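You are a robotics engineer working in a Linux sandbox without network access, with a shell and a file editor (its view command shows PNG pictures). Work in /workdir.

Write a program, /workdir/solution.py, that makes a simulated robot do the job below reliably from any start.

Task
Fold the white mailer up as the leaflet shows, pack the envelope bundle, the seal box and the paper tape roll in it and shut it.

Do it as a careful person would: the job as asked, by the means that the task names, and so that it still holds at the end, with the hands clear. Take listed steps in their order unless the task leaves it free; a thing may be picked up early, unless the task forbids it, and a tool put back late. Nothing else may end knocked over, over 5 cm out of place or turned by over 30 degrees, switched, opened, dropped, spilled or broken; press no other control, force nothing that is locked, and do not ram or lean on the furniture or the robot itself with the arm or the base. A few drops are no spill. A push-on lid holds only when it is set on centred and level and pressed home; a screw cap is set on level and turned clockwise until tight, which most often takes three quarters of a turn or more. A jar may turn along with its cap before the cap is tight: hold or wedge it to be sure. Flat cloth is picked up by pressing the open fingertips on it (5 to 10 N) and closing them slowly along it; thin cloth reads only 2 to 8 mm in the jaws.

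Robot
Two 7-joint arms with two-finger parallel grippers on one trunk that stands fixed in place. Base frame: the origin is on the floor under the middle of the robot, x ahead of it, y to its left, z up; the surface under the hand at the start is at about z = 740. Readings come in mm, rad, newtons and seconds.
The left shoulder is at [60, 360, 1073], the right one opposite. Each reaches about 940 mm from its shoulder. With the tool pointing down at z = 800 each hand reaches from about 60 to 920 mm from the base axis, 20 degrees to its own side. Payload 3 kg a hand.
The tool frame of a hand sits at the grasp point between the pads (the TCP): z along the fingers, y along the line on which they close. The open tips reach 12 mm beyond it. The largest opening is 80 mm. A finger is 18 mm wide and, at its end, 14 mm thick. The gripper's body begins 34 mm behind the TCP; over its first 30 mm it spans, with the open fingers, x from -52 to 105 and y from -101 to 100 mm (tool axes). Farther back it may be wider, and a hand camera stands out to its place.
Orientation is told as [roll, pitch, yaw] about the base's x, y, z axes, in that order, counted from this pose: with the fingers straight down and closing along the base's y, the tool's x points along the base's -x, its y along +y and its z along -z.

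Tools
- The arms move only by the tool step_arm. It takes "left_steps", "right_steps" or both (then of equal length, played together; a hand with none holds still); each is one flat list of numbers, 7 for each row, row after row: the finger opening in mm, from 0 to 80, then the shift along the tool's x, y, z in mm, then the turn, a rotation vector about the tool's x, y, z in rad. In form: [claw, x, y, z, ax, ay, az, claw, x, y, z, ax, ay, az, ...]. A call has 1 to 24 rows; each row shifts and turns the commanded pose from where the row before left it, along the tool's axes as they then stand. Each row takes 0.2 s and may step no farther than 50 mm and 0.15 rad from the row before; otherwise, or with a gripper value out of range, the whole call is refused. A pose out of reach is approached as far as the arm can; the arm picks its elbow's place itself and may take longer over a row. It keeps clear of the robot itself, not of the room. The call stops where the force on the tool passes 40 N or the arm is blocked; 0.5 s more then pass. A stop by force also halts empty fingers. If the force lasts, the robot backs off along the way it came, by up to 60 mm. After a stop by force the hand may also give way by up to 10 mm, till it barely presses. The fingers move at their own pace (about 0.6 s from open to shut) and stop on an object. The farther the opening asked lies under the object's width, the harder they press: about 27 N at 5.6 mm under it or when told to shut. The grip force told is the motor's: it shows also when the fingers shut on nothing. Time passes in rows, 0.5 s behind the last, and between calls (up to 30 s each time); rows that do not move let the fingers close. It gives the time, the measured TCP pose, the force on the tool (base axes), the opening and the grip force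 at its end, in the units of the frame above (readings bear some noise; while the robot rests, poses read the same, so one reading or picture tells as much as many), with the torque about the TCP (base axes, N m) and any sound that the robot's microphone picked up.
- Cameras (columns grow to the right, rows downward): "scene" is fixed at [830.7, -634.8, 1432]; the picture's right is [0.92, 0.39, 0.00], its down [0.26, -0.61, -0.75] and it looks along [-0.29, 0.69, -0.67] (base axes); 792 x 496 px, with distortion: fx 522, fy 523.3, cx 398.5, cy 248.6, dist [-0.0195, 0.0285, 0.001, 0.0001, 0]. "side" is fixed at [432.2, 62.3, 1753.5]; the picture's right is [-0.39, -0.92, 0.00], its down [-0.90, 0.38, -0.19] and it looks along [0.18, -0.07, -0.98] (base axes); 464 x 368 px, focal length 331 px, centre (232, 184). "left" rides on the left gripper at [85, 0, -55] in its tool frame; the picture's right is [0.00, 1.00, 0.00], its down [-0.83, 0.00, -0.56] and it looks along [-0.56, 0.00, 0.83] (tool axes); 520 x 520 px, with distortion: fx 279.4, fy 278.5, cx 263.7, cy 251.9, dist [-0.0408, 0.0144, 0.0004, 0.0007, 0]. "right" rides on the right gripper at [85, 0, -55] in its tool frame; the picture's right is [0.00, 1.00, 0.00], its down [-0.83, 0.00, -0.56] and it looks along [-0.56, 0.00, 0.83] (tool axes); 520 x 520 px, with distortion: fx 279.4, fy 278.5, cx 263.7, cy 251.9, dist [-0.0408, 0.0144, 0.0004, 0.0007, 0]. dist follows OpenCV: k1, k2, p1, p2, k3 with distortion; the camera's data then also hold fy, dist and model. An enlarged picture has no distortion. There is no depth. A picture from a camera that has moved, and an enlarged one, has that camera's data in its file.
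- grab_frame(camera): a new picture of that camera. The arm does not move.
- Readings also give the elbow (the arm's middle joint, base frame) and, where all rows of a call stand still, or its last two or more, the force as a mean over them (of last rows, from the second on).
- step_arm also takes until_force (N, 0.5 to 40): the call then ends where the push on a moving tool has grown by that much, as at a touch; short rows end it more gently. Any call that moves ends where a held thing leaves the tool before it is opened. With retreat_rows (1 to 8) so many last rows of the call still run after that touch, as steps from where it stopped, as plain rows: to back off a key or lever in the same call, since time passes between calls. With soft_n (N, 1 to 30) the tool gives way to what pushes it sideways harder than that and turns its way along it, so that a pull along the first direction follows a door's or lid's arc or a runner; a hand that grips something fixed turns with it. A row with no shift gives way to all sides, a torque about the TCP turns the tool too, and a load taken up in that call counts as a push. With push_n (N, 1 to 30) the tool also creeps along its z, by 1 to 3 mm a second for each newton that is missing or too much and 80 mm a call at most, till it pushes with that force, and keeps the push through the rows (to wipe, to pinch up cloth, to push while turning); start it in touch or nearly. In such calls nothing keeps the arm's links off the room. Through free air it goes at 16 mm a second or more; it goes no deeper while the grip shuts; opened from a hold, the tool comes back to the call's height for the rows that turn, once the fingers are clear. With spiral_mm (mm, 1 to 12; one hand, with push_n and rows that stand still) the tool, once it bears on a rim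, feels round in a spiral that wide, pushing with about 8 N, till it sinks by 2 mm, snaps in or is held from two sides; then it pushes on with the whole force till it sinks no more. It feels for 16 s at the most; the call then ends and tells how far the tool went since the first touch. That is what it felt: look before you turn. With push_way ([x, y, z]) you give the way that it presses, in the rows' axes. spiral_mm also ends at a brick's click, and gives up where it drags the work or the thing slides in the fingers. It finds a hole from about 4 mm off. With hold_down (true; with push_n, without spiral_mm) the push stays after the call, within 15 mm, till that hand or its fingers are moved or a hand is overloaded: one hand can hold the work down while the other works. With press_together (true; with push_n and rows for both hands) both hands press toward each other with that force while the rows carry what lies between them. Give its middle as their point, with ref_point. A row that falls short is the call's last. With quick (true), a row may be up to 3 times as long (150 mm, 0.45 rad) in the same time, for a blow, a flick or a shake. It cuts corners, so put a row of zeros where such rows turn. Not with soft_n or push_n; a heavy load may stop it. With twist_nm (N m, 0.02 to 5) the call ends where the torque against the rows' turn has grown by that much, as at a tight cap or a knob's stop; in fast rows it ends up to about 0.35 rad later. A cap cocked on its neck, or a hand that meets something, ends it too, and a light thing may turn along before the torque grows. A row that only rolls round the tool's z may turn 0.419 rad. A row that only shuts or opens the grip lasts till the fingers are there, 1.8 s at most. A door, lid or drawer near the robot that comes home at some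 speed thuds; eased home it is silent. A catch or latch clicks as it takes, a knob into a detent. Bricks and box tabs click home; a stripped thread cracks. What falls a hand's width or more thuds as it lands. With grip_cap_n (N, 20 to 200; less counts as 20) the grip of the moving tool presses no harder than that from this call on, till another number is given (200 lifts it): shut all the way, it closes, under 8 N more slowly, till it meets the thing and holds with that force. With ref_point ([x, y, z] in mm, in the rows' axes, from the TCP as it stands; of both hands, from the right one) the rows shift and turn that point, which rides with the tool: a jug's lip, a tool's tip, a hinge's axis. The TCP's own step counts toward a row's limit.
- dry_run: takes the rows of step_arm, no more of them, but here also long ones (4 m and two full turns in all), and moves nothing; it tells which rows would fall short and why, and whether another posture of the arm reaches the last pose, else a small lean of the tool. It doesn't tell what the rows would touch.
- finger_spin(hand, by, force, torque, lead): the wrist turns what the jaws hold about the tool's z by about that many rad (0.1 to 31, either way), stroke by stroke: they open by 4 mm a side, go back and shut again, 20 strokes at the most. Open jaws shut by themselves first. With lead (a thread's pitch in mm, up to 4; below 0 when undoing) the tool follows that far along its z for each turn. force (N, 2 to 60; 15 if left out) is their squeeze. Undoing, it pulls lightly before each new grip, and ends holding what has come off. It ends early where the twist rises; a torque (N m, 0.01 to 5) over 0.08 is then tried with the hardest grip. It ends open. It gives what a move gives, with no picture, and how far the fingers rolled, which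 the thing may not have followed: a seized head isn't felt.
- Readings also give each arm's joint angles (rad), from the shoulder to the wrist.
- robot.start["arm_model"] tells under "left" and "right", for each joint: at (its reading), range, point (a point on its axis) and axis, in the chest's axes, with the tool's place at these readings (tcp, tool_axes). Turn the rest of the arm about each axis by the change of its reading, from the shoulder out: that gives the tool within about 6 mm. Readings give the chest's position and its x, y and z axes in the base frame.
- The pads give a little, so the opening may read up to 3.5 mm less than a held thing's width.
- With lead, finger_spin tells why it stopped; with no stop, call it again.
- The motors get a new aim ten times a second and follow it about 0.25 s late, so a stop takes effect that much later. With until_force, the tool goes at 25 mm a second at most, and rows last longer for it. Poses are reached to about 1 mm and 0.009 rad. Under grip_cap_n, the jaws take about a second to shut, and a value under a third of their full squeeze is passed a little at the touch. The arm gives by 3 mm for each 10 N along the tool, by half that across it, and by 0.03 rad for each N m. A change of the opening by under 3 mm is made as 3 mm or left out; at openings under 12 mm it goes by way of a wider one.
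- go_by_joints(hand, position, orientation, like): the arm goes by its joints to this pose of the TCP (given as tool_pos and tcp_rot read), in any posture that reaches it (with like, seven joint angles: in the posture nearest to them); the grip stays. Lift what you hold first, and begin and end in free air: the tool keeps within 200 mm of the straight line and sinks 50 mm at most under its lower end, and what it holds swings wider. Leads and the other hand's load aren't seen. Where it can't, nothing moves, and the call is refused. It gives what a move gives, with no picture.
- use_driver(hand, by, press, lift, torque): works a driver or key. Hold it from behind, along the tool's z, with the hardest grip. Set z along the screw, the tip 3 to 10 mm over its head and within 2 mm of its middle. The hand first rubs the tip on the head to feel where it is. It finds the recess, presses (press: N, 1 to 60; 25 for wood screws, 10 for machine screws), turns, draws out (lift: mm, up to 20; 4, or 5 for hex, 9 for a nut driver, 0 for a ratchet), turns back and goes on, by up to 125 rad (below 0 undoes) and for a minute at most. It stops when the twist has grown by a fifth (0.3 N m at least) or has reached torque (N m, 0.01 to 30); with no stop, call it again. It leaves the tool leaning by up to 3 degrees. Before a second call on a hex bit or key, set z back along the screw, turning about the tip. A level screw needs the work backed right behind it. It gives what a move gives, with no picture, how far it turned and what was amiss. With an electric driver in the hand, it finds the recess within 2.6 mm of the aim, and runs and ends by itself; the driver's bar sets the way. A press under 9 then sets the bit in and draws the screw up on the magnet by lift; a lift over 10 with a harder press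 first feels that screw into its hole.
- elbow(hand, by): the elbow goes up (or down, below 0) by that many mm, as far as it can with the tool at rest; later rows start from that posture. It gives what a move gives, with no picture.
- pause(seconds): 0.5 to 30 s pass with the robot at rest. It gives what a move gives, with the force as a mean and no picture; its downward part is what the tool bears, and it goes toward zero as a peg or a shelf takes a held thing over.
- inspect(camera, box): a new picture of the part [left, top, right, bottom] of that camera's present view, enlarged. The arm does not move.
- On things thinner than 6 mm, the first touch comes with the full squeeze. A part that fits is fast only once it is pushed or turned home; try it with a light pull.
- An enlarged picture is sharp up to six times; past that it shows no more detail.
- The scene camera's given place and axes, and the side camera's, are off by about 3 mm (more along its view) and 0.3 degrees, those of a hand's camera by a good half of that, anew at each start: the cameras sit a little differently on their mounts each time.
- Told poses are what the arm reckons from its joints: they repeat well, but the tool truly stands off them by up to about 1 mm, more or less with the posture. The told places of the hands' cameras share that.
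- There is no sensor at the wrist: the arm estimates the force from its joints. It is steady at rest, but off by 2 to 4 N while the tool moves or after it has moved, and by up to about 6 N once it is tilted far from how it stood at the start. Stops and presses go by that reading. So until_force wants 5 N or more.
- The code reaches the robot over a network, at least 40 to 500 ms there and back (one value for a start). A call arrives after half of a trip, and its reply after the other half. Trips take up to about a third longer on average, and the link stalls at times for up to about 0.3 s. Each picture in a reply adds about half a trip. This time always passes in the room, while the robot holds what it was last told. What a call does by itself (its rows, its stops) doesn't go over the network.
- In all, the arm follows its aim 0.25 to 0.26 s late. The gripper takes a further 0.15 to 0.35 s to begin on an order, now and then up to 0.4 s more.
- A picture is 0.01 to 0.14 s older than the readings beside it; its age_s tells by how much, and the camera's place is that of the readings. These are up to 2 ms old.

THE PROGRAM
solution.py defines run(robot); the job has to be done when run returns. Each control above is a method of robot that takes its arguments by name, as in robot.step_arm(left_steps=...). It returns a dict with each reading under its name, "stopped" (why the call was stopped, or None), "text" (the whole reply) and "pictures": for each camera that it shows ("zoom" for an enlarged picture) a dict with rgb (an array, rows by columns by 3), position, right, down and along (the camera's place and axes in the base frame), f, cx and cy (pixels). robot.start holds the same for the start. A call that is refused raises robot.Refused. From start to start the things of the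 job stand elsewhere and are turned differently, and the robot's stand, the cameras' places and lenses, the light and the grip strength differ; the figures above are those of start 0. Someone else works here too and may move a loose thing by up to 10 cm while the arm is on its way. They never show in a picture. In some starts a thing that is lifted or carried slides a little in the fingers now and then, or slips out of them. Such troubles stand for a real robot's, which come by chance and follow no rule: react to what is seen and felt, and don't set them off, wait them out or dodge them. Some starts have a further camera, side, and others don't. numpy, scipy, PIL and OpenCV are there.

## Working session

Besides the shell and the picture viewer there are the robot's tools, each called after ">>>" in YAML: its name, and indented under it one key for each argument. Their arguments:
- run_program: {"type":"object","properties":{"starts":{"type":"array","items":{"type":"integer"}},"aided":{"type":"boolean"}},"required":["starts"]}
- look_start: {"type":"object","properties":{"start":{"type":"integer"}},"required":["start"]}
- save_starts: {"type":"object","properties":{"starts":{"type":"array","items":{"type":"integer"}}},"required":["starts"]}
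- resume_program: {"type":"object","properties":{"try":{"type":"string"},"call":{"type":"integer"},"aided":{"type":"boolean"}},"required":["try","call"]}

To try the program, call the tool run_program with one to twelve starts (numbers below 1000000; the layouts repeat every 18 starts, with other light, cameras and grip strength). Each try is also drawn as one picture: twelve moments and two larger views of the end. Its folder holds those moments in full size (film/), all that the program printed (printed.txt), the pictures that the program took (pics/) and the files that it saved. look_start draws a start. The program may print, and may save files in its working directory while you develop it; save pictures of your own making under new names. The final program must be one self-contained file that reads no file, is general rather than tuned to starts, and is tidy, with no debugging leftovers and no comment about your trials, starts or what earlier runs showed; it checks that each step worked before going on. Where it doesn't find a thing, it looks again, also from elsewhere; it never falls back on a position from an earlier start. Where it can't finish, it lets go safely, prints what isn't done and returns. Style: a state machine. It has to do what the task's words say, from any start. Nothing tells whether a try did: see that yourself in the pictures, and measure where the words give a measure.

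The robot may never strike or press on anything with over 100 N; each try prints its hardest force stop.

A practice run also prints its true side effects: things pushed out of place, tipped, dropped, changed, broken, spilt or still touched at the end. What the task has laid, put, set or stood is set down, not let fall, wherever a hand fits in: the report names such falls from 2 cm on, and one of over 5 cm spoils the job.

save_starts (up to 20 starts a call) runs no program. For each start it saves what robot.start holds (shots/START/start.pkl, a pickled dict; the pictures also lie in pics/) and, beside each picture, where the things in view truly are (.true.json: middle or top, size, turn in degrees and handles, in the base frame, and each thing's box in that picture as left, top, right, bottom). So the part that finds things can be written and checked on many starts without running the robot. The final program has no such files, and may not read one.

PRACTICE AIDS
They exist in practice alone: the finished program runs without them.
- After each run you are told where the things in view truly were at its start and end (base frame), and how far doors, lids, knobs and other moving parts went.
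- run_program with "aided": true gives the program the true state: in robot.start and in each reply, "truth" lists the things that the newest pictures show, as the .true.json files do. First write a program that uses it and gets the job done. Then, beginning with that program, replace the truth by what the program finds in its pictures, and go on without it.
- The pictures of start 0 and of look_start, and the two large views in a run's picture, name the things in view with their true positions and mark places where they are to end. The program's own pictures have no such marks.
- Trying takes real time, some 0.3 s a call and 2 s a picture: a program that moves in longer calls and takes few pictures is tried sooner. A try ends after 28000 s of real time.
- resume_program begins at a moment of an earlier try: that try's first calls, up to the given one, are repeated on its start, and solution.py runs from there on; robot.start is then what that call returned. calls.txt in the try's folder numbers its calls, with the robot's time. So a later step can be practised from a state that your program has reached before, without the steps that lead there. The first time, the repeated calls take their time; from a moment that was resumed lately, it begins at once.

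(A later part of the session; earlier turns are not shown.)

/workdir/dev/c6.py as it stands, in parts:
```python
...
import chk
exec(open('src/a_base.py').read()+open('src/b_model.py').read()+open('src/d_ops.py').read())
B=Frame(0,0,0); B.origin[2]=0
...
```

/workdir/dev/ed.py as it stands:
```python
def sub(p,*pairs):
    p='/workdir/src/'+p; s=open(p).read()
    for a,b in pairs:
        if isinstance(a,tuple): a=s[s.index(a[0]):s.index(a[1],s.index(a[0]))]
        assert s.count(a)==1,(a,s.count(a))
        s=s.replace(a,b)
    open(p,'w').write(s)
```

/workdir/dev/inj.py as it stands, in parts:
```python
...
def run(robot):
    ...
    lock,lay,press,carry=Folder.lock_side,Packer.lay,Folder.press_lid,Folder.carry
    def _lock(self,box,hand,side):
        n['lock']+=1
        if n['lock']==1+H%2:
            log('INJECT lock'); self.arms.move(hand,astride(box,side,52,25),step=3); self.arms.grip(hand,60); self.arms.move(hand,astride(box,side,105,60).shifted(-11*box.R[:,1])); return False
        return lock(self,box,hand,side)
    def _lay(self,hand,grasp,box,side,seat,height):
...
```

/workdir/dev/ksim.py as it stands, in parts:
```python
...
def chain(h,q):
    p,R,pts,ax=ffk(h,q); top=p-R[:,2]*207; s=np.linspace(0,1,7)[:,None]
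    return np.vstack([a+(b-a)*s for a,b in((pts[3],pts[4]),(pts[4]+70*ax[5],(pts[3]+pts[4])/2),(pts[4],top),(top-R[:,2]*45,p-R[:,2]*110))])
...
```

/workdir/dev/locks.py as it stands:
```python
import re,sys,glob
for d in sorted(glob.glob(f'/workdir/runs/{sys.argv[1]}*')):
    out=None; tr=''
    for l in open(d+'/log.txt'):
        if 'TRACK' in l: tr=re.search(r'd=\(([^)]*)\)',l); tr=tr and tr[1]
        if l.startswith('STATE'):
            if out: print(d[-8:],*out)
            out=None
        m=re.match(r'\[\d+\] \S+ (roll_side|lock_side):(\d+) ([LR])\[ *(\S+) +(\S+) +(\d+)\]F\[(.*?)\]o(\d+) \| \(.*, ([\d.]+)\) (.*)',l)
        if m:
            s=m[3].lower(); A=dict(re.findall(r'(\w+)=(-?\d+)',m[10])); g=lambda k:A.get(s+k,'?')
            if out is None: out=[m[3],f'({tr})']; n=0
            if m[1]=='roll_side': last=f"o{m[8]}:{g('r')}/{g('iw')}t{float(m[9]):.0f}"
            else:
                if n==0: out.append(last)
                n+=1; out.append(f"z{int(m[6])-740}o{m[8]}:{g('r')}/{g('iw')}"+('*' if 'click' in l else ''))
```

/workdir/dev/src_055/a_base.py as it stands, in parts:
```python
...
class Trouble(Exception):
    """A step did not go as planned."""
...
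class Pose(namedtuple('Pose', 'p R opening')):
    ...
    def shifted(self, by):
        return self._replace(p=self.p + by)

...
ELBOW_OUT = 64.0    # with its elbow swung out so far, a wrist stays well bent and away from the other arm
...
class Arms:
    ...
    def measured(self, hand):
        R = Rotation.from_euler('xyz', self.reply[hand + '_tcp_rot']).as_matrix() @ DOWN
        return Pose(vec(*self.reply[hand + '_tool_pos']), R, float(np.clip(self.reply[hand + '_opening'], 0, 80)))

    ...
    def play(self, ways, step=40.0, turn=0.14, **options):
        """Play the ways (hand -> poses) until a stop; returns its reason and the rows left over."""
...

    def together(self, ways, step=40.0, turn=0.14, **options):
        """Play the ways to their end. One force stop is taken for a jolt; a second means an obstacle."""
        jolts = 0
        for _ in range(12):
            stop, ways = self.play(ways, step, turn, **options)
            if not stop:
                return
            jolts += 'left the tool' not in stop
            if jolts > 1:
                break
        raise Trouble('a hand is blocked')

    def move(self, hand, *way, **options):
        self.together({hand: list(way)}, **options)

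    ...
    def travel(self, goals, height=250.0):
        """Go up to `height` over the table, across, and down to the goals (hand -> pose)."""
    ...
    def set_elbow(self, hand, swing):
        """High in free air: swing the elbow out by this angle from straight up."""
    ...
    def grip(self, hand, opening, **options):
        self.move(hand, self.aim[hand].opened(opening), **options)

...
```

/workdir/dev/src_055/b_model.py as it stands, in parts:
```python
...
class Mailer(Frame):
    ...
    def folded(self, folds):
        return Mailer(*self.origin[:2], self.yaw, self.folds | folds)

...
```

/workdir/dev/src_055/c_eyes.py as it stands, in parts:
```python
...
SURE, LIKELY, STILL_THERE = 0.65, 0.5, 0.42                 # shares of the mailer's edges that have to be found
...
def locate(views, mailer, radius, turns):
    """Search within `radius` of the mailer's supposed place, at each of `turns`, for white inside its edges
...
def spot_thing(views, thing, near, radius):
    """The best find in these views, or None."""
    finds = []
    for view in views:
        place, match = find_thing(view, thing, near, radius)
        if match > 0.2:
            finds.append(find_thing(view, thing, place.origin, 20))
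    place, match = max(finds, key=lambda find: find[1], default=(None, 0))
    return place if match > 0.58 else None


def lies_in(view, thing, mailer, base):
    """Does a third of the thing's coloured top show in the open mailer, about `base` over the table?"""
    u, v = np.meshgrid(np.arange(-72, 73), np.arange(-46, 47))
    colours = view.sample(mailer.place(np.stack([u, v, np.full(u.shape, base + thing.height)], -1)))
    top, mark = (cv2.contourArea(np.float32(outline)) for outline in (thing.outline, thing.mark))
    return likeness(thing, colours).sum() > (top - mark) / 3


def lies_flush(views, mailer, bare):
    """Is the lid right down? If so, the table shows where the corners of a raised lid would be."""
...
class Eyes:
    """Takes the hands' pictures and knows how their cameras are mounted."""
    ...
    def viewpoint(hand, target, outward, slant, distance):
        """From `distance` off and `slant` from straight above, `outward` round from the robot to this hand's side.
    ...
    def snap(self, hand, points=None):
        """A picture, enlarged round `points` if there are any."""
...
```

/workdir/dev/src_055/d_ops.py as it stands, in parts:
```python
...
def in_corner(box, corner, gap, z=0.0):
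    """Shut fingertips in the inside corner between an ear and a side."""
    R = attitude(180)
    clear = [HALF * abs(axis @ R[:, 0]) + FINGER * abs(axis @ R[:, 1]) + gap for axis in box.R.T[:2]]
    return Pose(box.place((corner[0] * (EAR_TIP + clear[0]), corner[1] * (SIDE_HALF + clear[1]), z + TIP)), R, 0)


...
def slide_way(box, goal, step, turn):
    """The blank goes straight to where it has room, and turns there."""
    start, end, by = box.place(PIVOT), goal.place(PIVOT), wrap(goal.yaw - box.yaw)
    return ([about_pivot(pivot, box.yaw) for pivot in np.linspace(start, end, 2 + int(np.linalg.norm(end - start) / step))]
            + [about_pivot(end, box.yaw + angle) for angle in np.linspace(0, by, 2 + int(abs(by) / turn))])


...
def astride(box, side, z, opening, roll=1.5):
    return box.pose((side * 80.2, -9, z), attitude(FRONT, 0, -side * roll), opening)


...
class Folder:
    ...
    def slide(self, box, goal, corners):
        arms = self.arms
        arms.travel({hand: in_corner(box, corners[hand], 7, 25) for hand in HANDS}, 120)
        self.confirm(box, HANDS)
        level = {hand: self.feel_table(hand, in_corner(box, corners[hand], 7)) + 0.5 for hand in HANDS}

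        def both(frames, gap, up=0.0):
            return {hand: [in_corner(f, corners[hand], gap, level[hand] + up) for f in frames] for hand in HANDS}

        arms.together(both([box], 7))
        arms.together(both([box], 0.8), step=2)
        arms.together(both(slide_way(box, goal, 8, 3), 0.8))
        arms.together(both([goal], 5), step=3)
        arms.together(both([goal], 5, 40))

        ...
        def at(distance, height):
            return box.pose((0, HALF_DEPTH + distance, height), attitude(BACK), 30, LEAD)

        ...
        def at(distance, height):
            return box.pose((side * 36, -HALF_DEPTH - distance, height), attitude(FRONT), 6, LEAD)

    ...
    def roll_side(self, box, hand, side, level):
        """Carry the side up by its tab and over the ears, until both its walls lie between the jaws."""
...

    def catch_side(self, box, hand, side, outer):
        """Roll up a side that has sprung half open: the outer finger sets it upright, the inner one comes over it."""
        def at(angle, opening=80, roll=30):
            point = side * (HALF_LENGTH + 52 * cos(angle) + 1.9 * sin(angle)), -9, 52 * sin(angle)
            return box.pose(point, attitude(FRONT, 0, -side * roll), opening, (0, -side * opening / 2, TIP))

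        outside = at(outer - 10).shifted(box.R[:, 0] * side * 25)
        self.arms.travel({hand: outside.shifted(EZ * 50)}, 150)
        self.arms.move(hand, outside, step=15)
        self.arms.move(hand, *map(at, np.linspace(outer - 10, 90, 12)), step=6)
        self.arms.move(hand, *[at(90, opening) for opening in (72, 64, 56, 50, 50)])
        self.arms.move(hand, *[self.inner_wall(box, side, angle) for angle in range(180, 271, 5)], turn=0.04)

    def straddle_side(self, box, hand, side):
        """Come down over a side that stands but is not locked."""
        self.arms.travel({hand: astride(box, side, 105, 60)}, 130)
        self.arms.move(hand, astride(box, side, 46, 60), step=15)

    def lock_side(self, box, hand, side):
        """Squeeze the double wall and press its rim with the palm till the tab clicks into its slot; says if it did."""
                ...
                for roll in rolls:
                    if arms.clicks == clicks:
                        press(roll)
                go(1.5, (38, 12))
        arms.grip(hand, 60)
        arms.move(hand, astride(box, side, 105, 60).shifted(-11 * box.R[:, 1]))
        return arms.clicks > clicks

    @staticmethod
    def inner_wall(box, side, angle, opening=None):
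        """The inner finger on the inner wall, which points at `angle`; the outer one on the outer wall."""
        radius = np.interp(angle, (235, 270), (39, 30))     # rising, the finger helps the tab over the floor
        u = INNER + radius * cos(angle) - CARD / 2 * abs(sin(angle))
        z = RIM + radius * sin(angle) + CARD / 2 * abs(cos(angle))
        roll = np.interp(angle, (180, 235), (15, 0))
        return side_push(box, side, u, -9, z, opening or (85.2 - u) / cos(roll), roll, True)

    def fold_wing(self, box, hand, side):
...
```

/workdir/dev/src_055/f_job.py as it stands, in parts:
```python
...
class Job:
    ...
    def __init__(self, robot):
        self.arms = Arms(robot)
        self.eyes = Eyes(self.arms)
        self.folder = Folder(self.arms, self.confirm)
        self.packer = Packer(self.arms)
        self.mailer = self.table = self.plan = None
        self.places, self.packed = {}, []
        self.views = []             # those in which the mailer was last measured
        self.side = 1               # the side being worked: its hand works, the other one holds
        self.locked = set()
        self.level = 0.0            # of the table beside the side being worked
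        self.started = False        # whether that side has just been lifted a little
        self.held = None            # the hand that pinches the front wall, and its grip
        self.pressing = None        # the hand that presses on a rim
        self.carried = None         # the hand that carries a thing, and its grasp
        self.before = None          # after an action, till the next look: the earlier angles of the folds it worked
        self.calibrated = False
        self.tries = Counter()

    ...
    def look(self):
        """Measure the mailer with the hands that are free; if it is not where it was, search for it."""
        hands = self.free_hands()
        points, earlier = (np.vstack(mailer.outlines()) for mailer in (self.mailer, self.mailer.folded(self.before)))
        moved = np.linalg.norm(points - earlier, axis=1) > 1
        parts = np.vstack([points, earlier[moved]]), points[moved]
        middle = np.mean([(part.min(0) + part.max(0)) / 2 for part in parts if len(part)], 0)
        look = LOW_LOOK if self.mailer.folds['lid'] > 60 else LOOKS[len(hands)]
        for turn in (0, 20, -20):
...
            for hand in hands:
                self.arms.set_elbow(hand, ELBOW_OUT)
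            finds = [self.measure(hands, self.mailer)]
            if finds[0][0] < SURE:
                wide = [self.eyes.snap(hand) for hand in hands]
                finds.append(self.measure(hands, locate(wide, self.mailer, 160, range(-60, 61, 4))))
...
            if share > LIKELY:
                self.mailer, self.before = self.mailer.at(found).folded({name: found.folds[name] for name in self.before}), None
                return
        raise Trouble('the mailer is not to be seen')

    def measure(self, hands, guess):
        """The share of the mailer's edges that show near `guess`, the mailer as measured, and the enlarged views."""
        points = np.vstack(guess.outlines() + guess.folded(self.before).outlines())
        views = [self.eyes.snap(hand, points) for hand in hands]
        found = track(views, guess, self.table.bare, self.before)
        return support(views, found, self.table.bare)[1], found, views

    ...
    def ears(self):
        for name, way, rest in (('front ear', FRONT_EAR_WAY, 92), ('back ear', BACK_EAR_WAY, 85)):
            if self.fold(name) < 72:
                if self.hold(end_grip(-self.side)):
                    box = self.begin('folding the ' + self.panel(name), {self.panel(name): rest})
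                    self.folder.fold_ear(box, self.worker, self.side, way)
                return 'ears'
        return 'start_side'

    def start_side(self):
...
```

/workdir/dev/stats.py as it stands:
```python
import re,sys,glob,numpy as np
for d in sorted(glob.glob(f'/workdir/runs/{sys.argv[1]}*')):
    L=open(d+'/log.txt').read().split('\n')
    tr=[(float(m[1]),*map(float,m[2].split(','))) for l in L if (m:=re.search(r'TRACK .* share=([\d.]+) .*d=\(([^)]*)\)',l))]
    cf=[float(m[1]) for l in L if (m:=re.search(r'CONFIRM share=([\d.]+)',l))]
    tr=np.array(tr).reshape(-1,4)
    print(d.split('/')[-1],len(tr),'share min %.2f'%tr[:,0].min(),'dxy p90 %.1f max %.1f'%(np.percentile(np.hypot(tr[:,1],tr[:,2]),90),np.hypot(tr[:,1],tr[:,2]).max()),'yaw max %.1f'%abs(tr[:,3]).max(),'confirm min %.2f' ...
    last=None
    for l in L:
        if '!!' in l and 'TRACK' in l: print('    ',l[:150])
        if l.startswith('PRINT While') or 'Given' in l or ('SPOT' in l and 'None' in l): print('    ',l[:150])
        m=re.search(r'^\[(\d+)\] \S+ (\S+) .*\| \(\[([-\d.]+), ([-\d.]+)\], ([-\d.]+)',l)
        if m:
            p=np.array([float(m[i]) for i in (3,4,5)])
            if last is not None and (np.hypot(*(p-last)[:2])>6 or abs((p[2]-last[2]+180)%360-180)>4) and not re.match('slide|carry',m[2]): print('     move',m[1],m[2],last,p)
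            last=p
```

```bash
cd /workdir && dev/P 055_start134 178 325 190 | grep -v 'pinch_front\|CONFIRM\|let_go' | awk 'NR<=60'; python3 dev/locks.py 055 | cut -c1-150 | sed -E 's/z38o60.*//' | awk 'NR<=0'
```

```text
 TRACK ['bw', 'l', 'low', 'lr'] share=0.92 0.9s d=(1.2,1.5,0.2) 
STATE start_side @180 side=-1 held=('right', (54, 20)) t=456
STATE roll_side @180 side=-1 held=('right', (54, 20)) t=456
[181] 462s roll_side:1090 L[536 125 777]F[ 1 1 -1]o0 | ([545, -121], -90, 0) bw=82 low=3 lr=6 rbe=-22 rfe=-6 
[182] 464s roll_side:1090 L[536 125 777]F[ 0 1 -1]o0 | ([545, -121], -90, 0) bw=82 low=3 lr=6 rbe=-22 rfe=-6 
[183] 466s roll_side:1091 L[536 125 755]F[0 1 0]o0 | ([545, -121], -90, 0) bw=82 low=3 lr=6 rbe=-22 rfe=-6 
[184] 468s roll_side:1092 L[536 110 754]F[0 2 0]o0 | ([545, -121], -90, 0) bw=82 low=3 lr=6 rbe=-22 rfe=-6 
[185] 473s roll_side:1093 L[536 24 867]F[1 2 0]o49 | ([545, -121], -90, 0) bw=82 lbe=85 liw=8 low=67 lr=19 rfe=-6 
[186] 475s roll_side:1093 L[537 18 869]F[0 2 0]o80 | ([545, -121], -90, 0) bw=82 liw=7 low=80 lr=17 rfe=-6 
[187] 479s roll_side:1094 L[537 -35 817]F[0 1 1]o80 | ([545, -121], -90, 0) bw=82 liw=10 lr=72 l=9 rfe=-6 
[188] 481s roll_side:1095 L[537 -40 808]F[1 2 2]o80 | ([546, -121], -90, 0) bw=82 liw=14 lr=80 l=9 rfe=-6 
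[189] 486s roll_side:1096 L[537 -40 786]F[ 0 -1 0]o9 | ([545, -120], -90, 0) bw=84 liw=110 lr=70 rfe=-6 STOP stopped in row 22 (left hand): the held thing left the tool; the commanded pose i
[190] 488s roll_side:1096 L[537 -39 785]F[0 1 0]o9 | ([545, -120], -90, 0) bw=84 liw=110 lr=70 rfe=-6 
INJECT lock
[191] 489s _lock:2003 L[537 -40 792]F[0 2 1]o25 | ([545, -120], -90, 0) bw=84 liw=107 lr=70 rfe=-6 
[192] 491s _lock:2003 L[537 -40 792]F[0 2 1]o60 | ([545, -120], -90, 0) bw=84 liw=107 lr=70 rfe=-6 
[193] 493s _lock:2003 L[526 -39 845]F[1 2 1]o60 | ([545, -120], -90, 0) liw=107 lr=70 l=9 rfe=-6 
 TRACK ['bw', 'l', 'low', 'lr', 'liw'] share=0.85 2.3s d=(0.8,0.8,0.3) lr=-7/70!!/106!!
STATE start_side @196 side=-1 held=('right', (54, 20)) t=498
STATE roll_side @196 side=-1 held=('right', (54, 20)) t=498
[197] 506s straddle_side:1114 L[535 -39 845]F[0 1 0]o60 | ([545, -121], -90, 0) lbe=85 liw=62 low=51 lr=48 l=9 rfe=-6 
[198] 507s straddle_side:1114 L[536 -40 845]F[0 1 0]o60 | ([545, -120], -90, 0) lbe=85 liw=62 low=51 lr=48 l=9 rfe=-6 
[199] 509s straddle_side:1115 L[540 -33 792]F[ 2 13 5]o62 | ([547, -127], -91, 1) lbe=83 liw=-24 low=26 lr=145 rfe=-6 
[200] 520s lock_side:1138 L[543 -28 794]F[ 4 29 24]o33 | ([549, -133], -91, 2) lbe=85 lfe=79 liw=-49 low=33 lr=162 rfe=-6 
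[201] 526s lock_side:1138 L[543 -29 796]F[ 6 26 20]o31 | ([549, -133], -91, 2) fw=86 lbe=85 lfe=78 liw=-50 low=35 lr=161 rfe=-6 
[202] 533s lock_side:1138 L[543 -29 798]F[ 7 26 18]o30 | ([550, -132], -91, 2) fw=85 lbe=85 lfe=78 liw=-51 low=38 lr=160 rfe=-6 
[203] 535s lock_side:1138 L[544 -29 797]F[2 1 2]o40 | ([549, -133], -91, 2) lbe=85 lfe=81 liw=-11 low=35 lr=127 rfe=-6 STOP stopped in row 3 (left hand): the force on the tool passed its lim
[204] 537s lock_side:1138 L[542 -32 800]F[ 8 21 30]o30 | ([549, -135], -90, 3) fw=86 lbe=85 lfe=81 liw=-58 low=42 lr=163 rfe=-6 
[205] 543s lock_side:1138 L[542 -34 800]F[ 6 19 24]o30 | ([549, -137], -90, 3) fw=86 lbe=85 lfe=80 liw=-58 low=42 lr=162 rfe=-6 
[206] 550s lock_side:1138 L[541 -34 801]F[ 6 15 19]o29 | ([549, -137], -90, 3) fw=85 lbe=85 lfe=80 liw=-58 low=43 lr=161 rfe=-6 
[207] 557s lock_side:1138 L[542 -34 801]F[ 5 18 32]o29 | ([549, -137], -90, 3) fw=85 lbe=85 lfe=80 liw=-58 low=43 lr=161 rfe=-6 
[208] 558s lock_side:1138 L[542 -34 801]F[ 8 16 25]o29 | ([549, -137], -90, 3) fw=85 lbe=85 lfe=80 liw=-58 low=43 lr=161 rfe=-6 
[209] 560s lock_side:1138 L[541 -34 801]F[ 7 15 19]o29 | ([549, -137], -90, 3) fw=85 lbe=85 lfe=80 liw=-58 low=43 lr=161 rfe=-6 
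[210] 562s lock_side:1138 L[541 -34 801]F[ 4 20 32]o29 | ([549, -137], -90, 3) fw=85 lbe=85 lfe=80 liw=-58 low=43 lr=161 rfe=-6 
[211] 564s lock_side:1138 L[542 -34 801]F[ 5 18 26]o29 | ([549, -137], -90, 3) fw=85 lbe=85 lfe=80 liw=-58 low=43 lr=161 rfe=-6 
[212] 566s lock_side:1138 L[541 -34 801]F[ 9 13 18]o29 | ([549, -137], -90, 3) fw=85 lbe=85 lfe=80 liw=-58 low=43 lr=161 rfe=-6 
[213] 568s lock_side:1138 L[541 -34 801]F[ 4 20 32]o29 | ([549, -137], -90, 3) fw=85 lbe=85 lfe=80 liw=-58 low=43 lr=160 rfe=-6 
[214] 569s lock_side:1138 L[541 -34 801]F[ 6 18 26]o29 | ([549, -137], -90, 3) fw=85 lbe=85 lfe=80 liw=-58 low=43 lr=160 rfe=-6 
[215] 571s lock_side:1138 L[541 -34 801]F[ 8 13 18]o29 | ([549, -137], -90, 3) fw=85 lbe=85 lfe=80 liw=-58 low=43 lr=160 rfe=-6 
[216] 573s lock_side:1138 L[541 -34 801]F[ 4 19 32]o29 | ([549, -137], -90, 3) fw=85 lbe=85 lfe=80 liw=-58 low=43 lr=160 rfe=-6 
[217] 575s lock_side:1138 L[541 -34 801]F[ 5 17 26]o29 | ([549, -137], -90, 3) fw=85 lbe=85 lfe=80 liw=-58 low=43 lr=160 rfe=-6 
[218] 576s lock_side:1138 L[542 -34 801]F[ 6 13 18]o29 | ([549, -137], -90, 3) fw=85 lbe=85 lfe=80 liw=-58 low=43 lr=160 rfe=-6 
[219] 578s lock_side:1138 L[542 -34 801]F[ 4 20 32]o29 | ([549, -137], -90, 3) fw=85 lbe=85 lfe=80 liw=-58 low=43 lr=160 rfe=-6 
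[220] 580s lock_side:1138 L[542 -34 801]F[ 8 16 25]o29 | ([549, -137], -90, 3) fw=85 lbe=85 lfe=80 liw=-58 low=43 lr=160 rfe=-6 
[221] 581s lock_side:1138 L[541 -34 801]F[ 9 14 18]o29 | ([549, -137], -90, 3) fw=85 lbe=85 lfe=80 liw=-58 low=43 lr=160 rfe=-6 
[222] 583s lock_side:1138 L[541 -34 801]F[ 4 20 32]o29 | ([549, -137], -90, 3) fw=85 lbe=85 lfe=80 liw=-58 low=43 lr=160 rfe=-6 
[223] 585s lock_side:1138 L[541 -34 801]F[ 5 18 26]o29 | ([549, -137], -90, 3) fw=85 lbe=85 lfe=80 liw=-58 low=43 lr=160 rfe=-6 
[224] 587s lock_side:1138 L[541 -34 801]F[ 7 16 19]o29 | ([549, -137], -90, 3) fw=85 lbe=85 lfe=80 liw=-58 low=43 lr=160 rfe=-6 
[225] 588s lock_side:1138 L[542 -34 801]F[ 4 20 32]o29 | ([549, -137], -90, 3) fw=85 lbe=85 lfe=80 liw=-58 low=43 lr=160 rfe=-6 
[226] 590s lock_side:1138 L[542 -34 801]F[ 8 15 24]o29 | ([549, -137], -90, 3) fw=85 lbe=85 lfe=80 liw=-58 low=43 lr=160 rfe=-6 
[227] 592s lock_side:1138 L[541 -34 801]F[ 9 13 18]o29 | ([549, -137], -90, 3) fw=85 lbe=85 lfe=80 liw=-58 low=43 lr=160 rfe=-6 
[228] 594s lock_side:1144 L[537 -38 795]F[2 7 6]o60 | ([547, -133], -90, 2) lbe=85 lfe=81 liw=-19 low=30 lr=137 rfe=-6 
[229] 595s lock_side:1145 L[525 -39 845]F[1 2 0]o60 | ([547, -131], -90, 2) lbe=85 lfe=83 liw=-12 low=40 lr=99 l=9 rfe=-6 
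 TRACK ['bw', 'l', 'low', 'lr', 'liw'] share=0.85 2.1s d=(0.5,4.1,-0.2)/83
STATE start_side @232 side=-1 held=('right', (54, 20)) t=600
STATE roll_side @232 side=-1 held=('right', (54, 20)) t=600
[233] 608s catch_side:1106 L[539 -3 846]F[ 1 2 -1]o79 | ([548, -132], -90, 2) lbe=85 lfe=83 liw=-12 low=40 lr=98 rfe=-6 
[234] 609s catch_side:1106 L[539 -3 848]F[ 1 3 -1]o79 | ([548, -132], -90, 2) lbe=85 lfe=83 liw=-12 low=40 lr=98 rfe=-6 
[235] 611s catch_side:1107 L[540 -3 798]F[1 2 2]o80 | ([548, -132], -90, 2) lbe=85 lfe=83 liw=2 low=25 lr=104 rfe=-6 
[236] 615s catch_side:1108 L[540 -71 822]F[2 4 2]o80 | ([548, -132], -90, 2) lr=97 l=9 rfe=-6 
```

```bash
cd /workdir && python3 dev/stats.py 055 | grep -v 'not to be seen' | grep -v 'start140\|share=0\.[01]' | cut -c1-140 | head -70; for d in runs/055*; do echo $(grep -A14 'INJECT lock' $d/log.txt | grep -m1 TRACK | sed 's/.*share/share/') '|' $(grep -m1 catch_side $d/log.txt | grep -o '[lr]\(iw\|ow\|r\)=[3-6].\b'); done
```

```text
055_start108 40 share min 0.41 dxy p90 1.5 max 87.8 yaw max 1.1 confirm min 0.72
     PRINT While making room: the jaws do not hold the thing.
       SPOT blue r=30 base=0 None ([679.0, -317.0, 748.0], 17.0, 0)
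     PRINT While packing the three things: the jaws do not hold the thing.
       SPOT red r=30 base=0 None ([532.0, 104.0, 748.0], 89.0, 0)
     PRINT While packing the three things: the jaws do not hold the thing.
       SPOT red r=30 base=0 None ([533.0, 124.0, 748.0], 179.0, 0)
055_start110 39 share min 0.11 dxy p90 11.8 max 129.0 yaw max 31.5 confirm min 0.68
       TRACK ['bw', 'l'] share=0.25 0.7s d=(-23.1,-51.7,-26.4) fw=85/89 bw=94/85!! l=-5/10!!
       TRACK ['bw', 'l'] share=0.52 0.7s d=(12.1,-64.9,0.5) fw=102/89!! bw=54/85!! l=46/10!!
       TRACK ['bw', 'l'] share=0.67 1.0s d=(-1.6,-1.3,-0.2) bw=58/83!! l=46/10!!
       TRACK ['bw', 'l', 'low', 'lr', 'liw'] share=0.82 2.5s d=(-1.1,0.3,0.1) lr=18/71!! liw=92/108!!
     move 332 _lay:2008 [ 543. -160.  -90.] [ 545. -166.  -89.]
     PRINT While packing the three things: the jaws do not hold the thing.
       SPOT brown r=30 base=0 None ([535.0, -21.0, 748.0], -90.0, 0)
055_start112 37 share min 0.10 dxy p90 1.8 max 48.2 yaw max 29.2 confirm min 0.77
       TRACK ['low', 'lr', 'liw'] share=0.93 1.8s d=(-1.5,1.0,-0.1) rr=90/87 liw=96/109!!
     PRINT While packing the three things: the jaws do not hold the thing.
       SPOT blue r=30 base=0 None ([528.0, -144.0, 748.0], -40.0, 0)
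       TRACK ['l', 't'] share=0.76 3.3s d=(-0.6,0.4,-0.2) l=79/70!! rr=90/86 riw=90/94
055_start113 35 share min 0.75 dxy p90 1.5 max 2.4 yaw max 0.9 confirm min 0.75
       TRACK ['bw', 'l', 'row', 'rr', 'riw'] share=0.90 2.3s d=(-0.2,-0.4,-0.2) riw=85/59!!
     move 322 _lay:2008 [545. -62. -90.] [546. -69. -89.]
     PRINT While packing the three things: the jaws do not hold the thing.
       SPOT brown r=30 base=0 None ([537.0, 77.0, 748.0], 90.0, 0)
     PRINT While packing the three things: the jaws do not hold the thing.
       SPOT brown r=30 base=0 None ([535.0, 59.0, 748.0], 91.0, 0)
055_start115 37 share min 0.73 dxy p90 1.3 max 1.3 yaw max 0.7 confirm min 0.77
     move 322 _lay:2008 [ 545. -120.  -90.] [ 548. -132.  -88.]
     PRINT While packing the three things: the jaws do not hold the thing.
       SPOT brown r=30 base=0 None ([537.0, 20.0, 748.0], -90.0, 0)
     PRINT While packing the three things: the jaws do not hold the thing.
       SPOT blue r=30 base=0 None ([537.0, -265.0, 748.0], -13.0, 0)
     move 610 shut_lid:1219 [ 550. -135.  -89.] [ 542. -140.  -94.]
       TRACK [] share=0.81 0.2s d=(0.9,-1.0,0.1) t=116/101!! lr=90/84 liw=90/95
055_start116 35 share min 0.70 dxy p90 1.7 max 2.1 yaw max 0.9 confirm min 0.71
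       TRACK ['bw', 'l', 'low', 'lr', 'liw'] share=0.92 2.2s d=(-0.3,0.1,0.2) liw=77/58!!
     PRINT While packing the three things: the jaws do not hold the thing.
     move 359 back_off:1647 [ 544. -120.  -90.] [ 546. -111.  -91.]
       SPOT blue r=30 base=0 None ([531.0, -259.0, 748.0], 73.0, 0)
       TRACK ['lw'] share=0.84 0.5s d=(-0.5,1.3,0.5) fw=92/89 lr=90/82!! liw=90/98
       TRACK [] share=0.80 0.3s d=(-0.4,0.9,0.6) lr=90/82!! liw=90/98
       TRACK [] share=0.84 0.2s d=(-0.5,-0.1,-0.2) fw=93/89 lr=90/82!! liw=90/98
       TRACK ['rw'] share=0.85 0.5s d=(-0.7,-0.2,-0.4) fw=93/89 lr=90/81!! liw=90/98
       TRACK [] share=0.80 0.3s d=(-0.3,0.7,-0.3) lr=90/81!! liw=90/98
       TRACK [] share=0.70 0.2s d=(-0.4,-0.2,-0.5) lr=90/81!! liw=90/98
       TRACK ['l', 't'] share=0.78 0.8s d=(-1.2,-0.5,0.4) fw=94/90 lr=90/81!! liw=90/98
       TRACK ['l', 't'] share=0.89 2.5s d=(0.5,0.9,0.4) lr=90/81!! liw=90/98!!
       TRACK [] share=0.84 0.4s d=(0.4,-0.2,0.3) t=91/100!! lr=90/81!! liw=90/98!!
       TRACK ['l', 't'] share=0.84 0.9s d=(-0.4,0.6,0.2) rr=91/88 lr=90/81!! liw=90/98!!
055_start132 35 share min 0.49 dxy p90 1.8 max 24.3 yaw max 0.8 confirm min 0.64
       SPOT blue r=30 base=0 None ([465.0, -226.0, 748.0], -48.0, 0)
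       TRACK ['bw', 'l'] share=0.49 0.7s d=(8.2,-22.9,-0.3) bw=79/86 l=18/9!!
       TRACK ['bw', 'l', 'low', 'lr', 'liw'] share=0.93 2.1s d=(-0.1,-0.6,0.5) liw=82/60!!
     PRINT While packing the three things: the jaws do not hold the thing.
     move 398 back_off:1647 [ 545. -100.  -89.] [547. -93. -91.]
       SPOT blue r=30 base=0 None ([533.0, -240.0, 748.0], -75.0, 0)
     move 564 shut_lid:1219 [546. -93. -90.] [540. -96. -93.]
055_start134 15 share min 0.37 dxy p90 3.2 max 31.8 yaw max 1.2 confirm min 0.68
       TRACK ['bw', 'l'] share=0.37 0.7s d=(9.8,-30.3,-1.2) bw=79/87 l=28/11!!
       TRACK ['bw', 'l', 'low', 'lr', 'liw'] share=0.85 2.3s d=(0.8,0.8,0.3) lr=-7/70!! liw=92/106!!
     move 199 straddle_side:1115 [ 545. -120.  -90.] [ 547. -127.  -91.]
     move 200 lock_side:1138 [ 547. -127.  -91.] [ 549. -133.  -91.]
       TRACK ['bw', 'l', 'low', 'lr', 'liw'] share=0.84 2.3s d=(0.2,1.3,0.1) lr=-5/95!! liw=93/85!!
       TRACK ['bw', 'l', 'low', 'lr', 'liw'] share=0.83 2.4s d=(1.1,0.6,0.2) lr=28/95!! liw=95/85!!
     PRINT Given up on locking the left side. Not done: locking the sides, packing the three things, folding the wings, folding the tuck, sh
055_start135 38 share min 0.42 dxy p90 1.3 max 85.4 yaw max 0.9 confirm min 0.73
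       TRACK ['bw', 'l', 'row', 'rr', 'riw'] share=0.86 2.4s d=(-0.7,0.3,-0.1) rr=-7/70!! riw=95/108!! lfe=-4/-1
     PRINT While packing the three things: the jaws do not hold the thing.
       SPOT brown r=30 base=0 None ([537.0, 79.0, 748.0], 90.0, 0)
share=0.93 1.8s d=(-0.3,-1.8,-0.8) | liw=42 low=50 lr=54
share=0.82 2.5s d=(-1.1,0.3,0.1) lr=18/71!! liw=92/108!! |
share=0.93 1.8s d=(-1.5,1.0,-0.1) rr=90/87 liw=96/109!! |
share=0.90 2.3s d=(-0.2,-0.4,-0.2) riw=85/59!! | riw=59 row=51 rr=46
share=0.88 2.3s d=(0.0,-0.1,-0.1) | liw=49 low=51 lr=47
share=0.92 2.2s d=(-0.3,0.1,0.2) liw=77/58!! | liw=58 low=51 lr=41
share=0.93 2.1s d=(-0.1,-0.6,0.5) liw=82/60!! | liw=60 low=50 lr=46
share=0.85 2.3s d=(0.8,0.8,0.3) lr=-7/70!! liw=92/106!! | low=40
share=0.86 2.4s d=(-0.7,0.3,-0.1) rr=-7/70!! riw=95/108!! lfe=-4/-1 |
share=0.83 2.4s d=(-0.2,0.3,-0.0) rr=20/70!! riw=92/108!! |
share=0.90 2.4s d=(-0.0,0.1,-0.2) riw=86/63!! | riw=63 row=51 rr=45
|
```

```bash
cd /workdir && ls pics | head -40; grep -l . runs/00[2-5]*/calls.txt; grep -h inspect runs/00[2-4]*/calls.txt | head; ls runs/002_start7/pics runs/003_start7/pics | head -30
```

```text
blank.png
hand.png
leaf.png
m.png
map.png
scenes0.png
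scenes1.png
scenes2.png
runs/002_start7/calls.txt
runs/003_start7/calls.txt
runs/004_start2/calls.txt
runs/005_start0/calls.txt
1 0.1 s inspect
2 0.2 s inspect
3 0.3 s inspect
4 0.5 s inspect
5 0.6 s inspect
4 3.9 s inspect
5 4.0 s inspect
6 4.1 s inspect
7 4.2 s inspect
8 4.4 s inspect
runs/002_start7/pics:
000_left.json
000_left.png
000_right.json
000_right.png
000_scene.json
000_scene.png
000_side.json
000_side.png
001_zoom.json
001_zoom.png
002_zoom.json
002_zoom.png
003_zoom.json
003_zoom.png
004_zoom.json
004_zoom.png
005_zoom.json
005_zoom.png
008_right.json
008_right.png
011_right.json
011_right.png
012_side.json
012_side.png

runs/003_start7/pics:
000_left.json
000_left.png
000_right.json
```

View /workdir/pics/leaf.png

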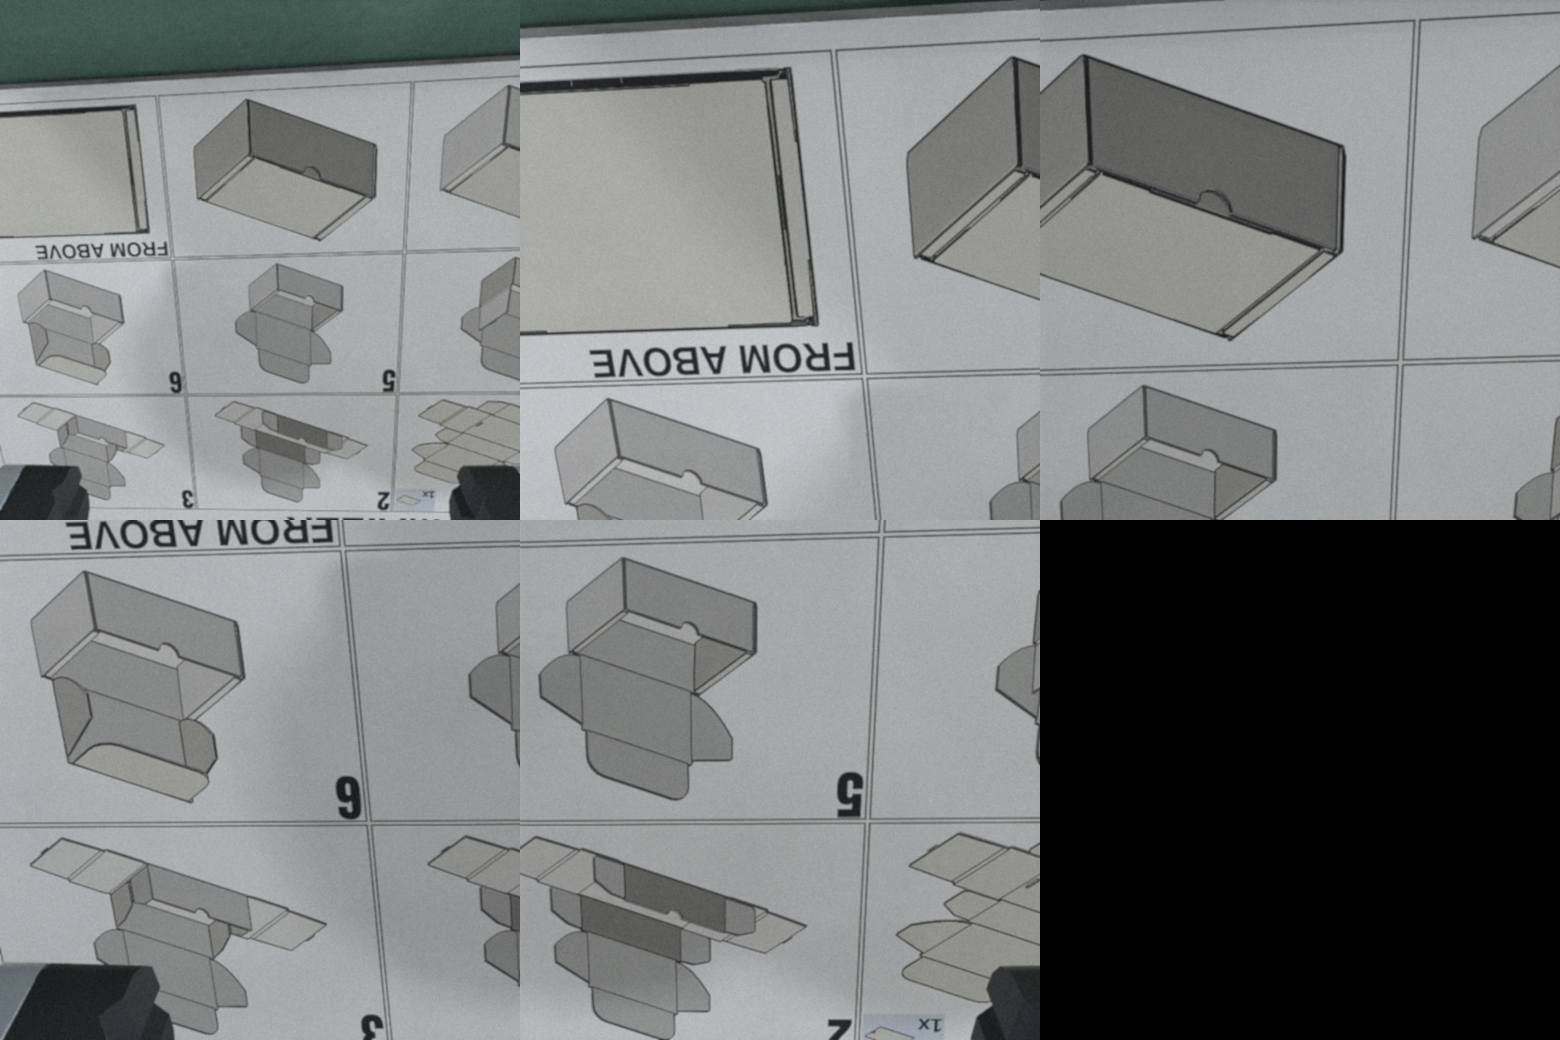

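```bash
cd /workdir && cat > /tmp/e.py <<'EOF'
exec(open('/workdir/dev/ed.py').read())
sub('a_base.py',
(("    def together(","    def move("),'''    def together(self, ways, step=40.0, turn=0.14, jolts=1, **options):
        """Play the ways to their end. So many force stops are taken for jolts; more mean an obstacle."""
        for _ in range(12):
            stop, ways = self.play(ways, step, turn, **options)
            if not stop:
                return
            jolts -= 'left the tool' not in stop
            if jolts < 0:
                break
        raise Trouble('a hand is blocked')

'''))
sub('d_ops.py',
("in_corner(box, corners[hand], 7)) + 0.5","in_corner(box, corners[hand], 7)) + 0.8"),
("""        arms.together(both([box], 0.8), step=2)
        arms.together(both(slide_way(box, goal, 8, 3), 0.8))
""","""        arms.together(both([box], 1.2), step=2)
        arms.together(both(slide_way(box, goal, 6, 2), 1.2), jolts=3)
"""),
("def catch_side(self, box, hand, side, outer):","def catch_side(self, box, hand, side):"),
("at(outer - 10).shifted","at(41).shifted"),
("np.linspace(outer - 10, 90, 12)","np.linspace(41, 90, 12)"),
(("    def straddle_side(","    @staticmethod\n    def inner_wall"),'''    def lock_side(self, box, hand, side, clicks):
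        """Squeeze the double wall and press its rim with the palm till the tab clicks into its slot,
        which makes more than `clicks`; says if it did."""
        arms = self.arms

        def go(roll, *stations):
            arms.move(hand, *[astride(box, side, z, opening, roll) for z, opening in stations], step=3)

        def squeeze():
            """Work the inner wall in until only its tab is left to go."""
            for z in (46, 49, 52) * 3:
                go(1.5, (z, 13), (z, 6), (z, 6))
                if not 12 < arms.measured(hand).opening < 26:
                    break
            return 7.3 < arms.measured(hand).opening < 13.5

        def press(roll):
            """Under the palm, the squeeze slides the tab over the floor to its slot."""
            go(roll, (35, 12), (28.5, 12), *[(28.5, 6)] * 3)
            go(roll, (25.5, 6), *[(25.5, 12)] * 3)

        for rolls in ((1.5, 0, 3.5, 0), (-1.5, 1.5, 3.5, 0), (1.5, 5, 0, -2.5)):
            if arms.clicks > clicks or not squeeze():
                break
            arms.grip(hand, 12)
            for roll in rolls:
                if arms.clicks == clicks:
                    press(roll)
        if arms.clicks > clicks:
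            go(0, (34, 18), (34, 18), *[(25.5, 18)] * 3)
        go(1.5, (46, 18))
        arms.grip(hand, 60)
        arms.move(hand, astride(box, side, 105, 60).shifted(-11 * box.R[:, 1]))
        return arms.clicks > clicks

'''))
sub('f_job.py',
(("        for turn in (0, 20, -20):","    def measure("),'''        finds = []
        for turn, radius, sweep in ((0, 160, 60), (20, 220, 180), (-20, 220, 180)):
            self.arms.travel({hand: Eyes.viewpoint(hand, middle, *np.add(look, (turn, 0, 0))) for hand in hands})
            for hand in hands:
                self.arms.set_elbow(hand, ELBOW_OUT)
            finds.append(self.measure(hands, self.mailer))
            if finds[-1][0] < SURE:
                wide = [self.eyes.snap(hand) for hand in hands]
                finds.append(self.measure(hands, locate(wide, self.mailer, radius, range(-sweep, sweep, 4))))
            share, found, self.views = max(finds, key=lambda find: find[0])
            if share > SURE:
                break
        if share < LIKELY:
            raise Trouble('the mailer is not to be seen')
        self.mailer = self.mailer.at(found).folded({name: found.folds[name] for name in self.before})
        self.before = None

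'''),
(("        self.started = False\n        if box.folds[chain[0]] > 70","            return 'start_side'\n        self.locked"),'''        self.started, clicks = False, self.arms.clicks
        if box.folds[chain[0]] > 35:
            self.folder.catch_side(box, self.worker, self.side)
        else:
            self.folder.roll_side(box, self.worker, self.side, self.level)
        if not self.folder.lock_side(box, self.worker, self.side, clicks):
'''))
EOF
python3 /tmp/e.py; sed -i 's/def _lock(self,box,hand,side):/def _lock(self,box,hand,side,clicks):/; s/return lock(self,box,hand,side)/return lock(self,box,hand,side,clicks)/' dev/inj.py
for s in 108 113 115; do grep -B12 'jaws do not hold' runs/055_start$s/log.txt | grep -v 'look:\|stand_aside\|TRACK\|SPOT' | sed -E 's/ \| .*\) .*(STOP.{60}).*/ \1/; s/ \| .*//; s/ +/ /g' | cut -c1-130 | tail -22; echo; done | head -60
```

```text
[18] 40s put_down:1287 R[ 679 -318 789]F[-1 0 -2]o23 STOP stopped in row 8 (right hand): the held thing left the tool
[19] 41s put_down:1287 R[ 679 -318 788]F[-1 1 -1]o0
[20] 42s put_down:1287 R[ 680 -318 788]F[ 0 0 -1]o0
PRINT While making room: the jaws do not hold the thing.
--
[384] 757s pick:1273 L[457 256 788]F[ 1 0 -1]o39
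 ~ seal box [534. 207. 776. 89. 0.]
[385] 761s bring:1299 L[533 208 788]F[ 1 0 -2]o39
[386] 761s bring:1299 L[532 208 788]F[ 1 0 -1]o39
 ~ seal box [532. 104. 748. 89. 0.]
[392] 772s lay:1307 L[531 85 830]F[ 1 -1 -1]o0 STOP stopped in row 7 (left hand): the held thing left the tool;
[393] 774s lay:1307 L[530 -42 834]F[ 1 1 -1]o0
PRINT While packing the three things: the jaws do not hold the thing.
--
[459] 899s bring:1299 L[533 208 788]F[ 1 -1 -2]o50
[460] 900s bring:1299 L[533 209 788]F[ 1 -1 -2]o50
INJECT drop
 ~ seal box [533. 124. 777. 179. 0.]
[466] 910s _lay:2008 L[532 124 789]F[ 2 1 -1]o50
 ~ seal box [533. 124. 748. 179. 0.]
[467] 911s _lay:2008 L[532 124 789]F[ 2 0 -1]o67
PRINT While packing the three things: the jaws do not hold the thing.

[314] 693s bring:1299 L[533 188 788]F[-2 -1 0]o55
[315] 694s bring:1299 L[533 188 788]F[-1 -1 -1]o55
INJECT drop
 ~ envelope bundle [537. 76. 776. 90. 1.]
[321] 705s _lay:2008 L[531 76 787]F[-3 -1 0]o55
 ~ envelope bundle [537. 77. 748. 90. 0.]
[322] 706s _lay:2008 L[531 77 787]F[-2 -1 0]o71
PRINT While packing the three things: the jaws do not hold the thing.
--
[374] 811s bring:1298 L[531 177 789]F[-2 0 0]o55
 ~ envelope bundle [534. 177. 776. 91. 0.]
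[375] 814s bring:1299 L[528 178 788]F[-2 -1 0]o55
[376] 815s bring:1299 L[528 178 788]F[-2 -1 -1]o55
 ~ envelope bundle [535. 59. 748. 91. 0.]
[382] 827s lay:1307 L[530 31 835]F[-1 0 0]o0 STOP stopped in row 8 (left hand): the held thing left the tool;
[383] 828s lay:1307 L[532 -73 834]F[-2 0 -1]o0
PRINT While packing the three things: the jaws do not hold the thing.

[314] 665s bring:1299 L[532 129 788]F[ 0 -1 0]o55
[315] 666s bring:1299 L[532 130 787]F[1 0 0]o55
INJECT drop
 ~ envelope bundle [538. 20. 775. -90. 1.]
[321] 676s _lay:2008 L[531 20 787]F[1 0 0]o55
 ~ envelope bundle [537. 20. 748. -90. 0.]
[322] 678s _lay:2008 L[531 20 787]F[0 0 0]o71
PRINT While packing the three things: the jaws do not hold the thing.
--
[420] 858s pick:1273 R[ 585 -385 789]F[ 0 0 -2]o45
 ~ paper tape roll [ 541. -384. 776. -6. 0.]
[421] 860s bring:1299 R[ 540 -383 789]F[ 0 0 -1]o45
[422] 861s bring:1299 R[ 540 -383 789]F[ 0 0 -1]o45
 ~ paper tape roll [ 537. -265. 748. -13. 0.]
[428] 872s lay:1307 R[ 536 -242 834]F[-1 -1 -1]o16 STOP stopped in row 8 (right hand): the held thing left the tool
[429] 874s lay:1307 R[ 533 -132 835]F[ 0 -2 -2]o0
PRINT While packing the three things: the jaws do not hold the thing.
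```

```bash
cd /workdir && awk 'length>120 {print FILENAME":"FNR": "$0}' src/[a-y]_*.py | sed 's/^src\///; s/  */ /g' | cut -c1-175
```

```text
a_base.py:178: reply = self.call('step_arm', **{hand + '_steps': self._steps(hand, part[hand]) for hand in part}, **options)
a_base.py:281: stop, _ = self.play({hand: [pose] * 3}, push_n=newtons, hold_down=True, push_way=[float(c) for c in -pose.R[2]])
b_model.py:57: wing = [(72, 118), (82, 119.5), (95, 125), (107, 134), (116.5, 144.5), (123, 155.5), (126, 165), (126, 188.5), (72, 207.8)]
b_model.py:67: panels[f'{word} {name}'] = Panel(parent, (side * outline[0][0], 0), (0, -side), [(side * u, v) for u, v in outline])
b_model.py:133: return [vec(*panel.outline) @ R[:, :2].T + shift for panel, R, shift in zip(PANELS.values(), *self.panel_frames())]
c_eyes.py:43: boxes += [((x0, -y1, z0), (x1, -y0, z1)) for (x0, y0, z0), (x1, y1, z1) in boxes] + [((-24, -105, -60), (24, 105, -30))]
c_eyes.py:45: boxes += [((-36, -105, -116), (36, 105, -50)), ((-56, -26, -90), (112, 26, -44)), ((-60, -60, -330), (60, 60, -110))]
c_eyes.py:54: self.colours = (cv2.GaussianBlur(picture['rgb'].astype(np.float32), (0, 0), 0.7) + 6) / (green + 6).astype(np.float32)
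c_eyes.py:168: return np.concatenate([dot((place[e.samples] + normal[e.samples] * e.lift[:, None] - e.view.eye) @ e.view.axes, e.planes)
c_eyes.py:203: slack = {name: 15 if name in before else 2 for name, angle in mailer.folds.items() if name in before or abs(angle) > 2}
c_eyes.py:243: points = np.vstack([place - 6 * outward, outside[np.isinf(mailer.first_hit(view.eye, outside))]]) - mailer.origin
c_eyes.py:252: row, column = (half + 0.5 + vec([cos(turn), -sin(turn)], [sin(turn), cos(turn)]) @ points[number, :2] / cell).astype(int)
c_eyes.py:286: offsets = np.column_stack([(row - peak[1]) * cell, (column - peak[2]) * cell, wrap(2 * (np.take(yaws, turn) - yaws[peak[0]])) / 2])
c_eyes.py:351: picture = self.arms.call('inspect', camera=hand, box=[int(c) for c in np.concatenate(corners)])['pictures']['zoom']
c_eyes.py:364: return np.concatenate([edge_gaps(blank.at(Frame(*x[:3])), found), x[3:] / np.tile(np.repeat([4, 0.4], 3), 2)])
d_ops.py:30: return ([about_pivot(pivot, box.yaw) for pivot in np.linspace(start, end, 2 + int(np.linalg.norm(end - start) / step))]
d_ops.py:265: return at(HALF_LENGTH + radius * cos(angle), max(level, radius * sin(angle) - 9), np.interp(angle, (64, 90), (0, 80)))
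d_ops.py:395: stations = [(lid, tuck - 20, roll, 80), (lid, 90, roll, 40)] + [(max(lid, to), *rest) for to, *rest in LID_WAY if to > lid - 12]
e_plan.py:44: options = [self.weigh(blank, places, y, yaw, far) for y in range(-200, 201, 20) for yaw in (0, 180) for far in HANDS]
e_plan.py:48: """The cost and the plan of working round this y, with the blank at `yaw` and the hand `far` in the far corner."""
e_plan.py:52: corners = {hand: (lid_way if hand == far else -lid_way, lid_way if hand == 'left' else -lid_way) for hand in HANDS}
e_plan.py:66: cost += sum(10 * overreach(hand, tips[hand]).max() + 500 * (tips[hand][0, 0] < self.edge + 10) for hand in HANDS)
e_plan.py:87: self.to_back[::3, ::3] - 75, points[..., 0] - self.edge - radius - 6, -overreach(hand, points + 30 * EX),
e_plan.py:96: """The way round to take a thing that keeps the hand's body off what stands tall and its fingers off `others`."""
e_plan.py:98: to_tall = np.minimum(self.to_back, distance_to(map_of(o for o in mailer.outlines() if o[:, 2].max() > TABLE + 30)) + 5)
e_plan.py:102: body = frame.place([(u, v - thing.reach, 0) for u, v in ((-101, 0), (-60, 0), (60, 0), (101, 0), (0, -108), (0, 35))])
f_job.py:9: STEPS = {'survey': 'finding the blank and the three things', 'park': 'making room', 'align': 'laying the blank straight',
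f_job.py:142: self.arms.travel({hand: Pose(vec(x, OUTWARD[hand] * y - 35, TABLE + 380), attitude(180), 80) for hand in HANDS}, 300)
f_job.py:177: self.folder.pinch_front(self.begin(f'holding the front wall {grip[0]} mm from its middle', {}), self.holder, grip)
f_job.py:210: self.arms.travel({hand: Pose(vec(450, y + OUTWARD[hand] * 330, TABLE + 290), attitude(180 - OUTWARD[hand] * 30), 80)
f_job.py:251: if seen and np.linalg.norm(seen.origin - aimed.frame.origin) < 12 and abs(wrap(grasp.frame.yaw - aimed.frame.yaw)) < 35:
f_job.py:265: self.arms.travel({hand: Pose(vec(x, y + OUTWARD[hand] * 160, TABLE + 310), attitude(180 - OUTWARD[hand] * 90, -15), 80)
f_job.py:271: places = {thing: spot_thing(views[2:], thing, MIDDLE, 480) or spot_thing(views[:2], thing, MIDDLE, 480) for thing in THINGS}
f_job.py:316: self.folder.start_lid(self.begin(STEPS['start_lid'], {'back wall': 0, 'lid': 4}), self.holder, self.worker, firmer)
f_job.py:323: self.folder.start_front(self.begin(STEPS['start_front'], {'front wall': 17}), self.worker, self.holder, self.side, firmer)
f_job.py:384: self.mailer = self.mailer.folded(dict.fromkeys(['back wall', 'front wall', self.panel('back ear'), self.panel('front ear')], 89))
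```

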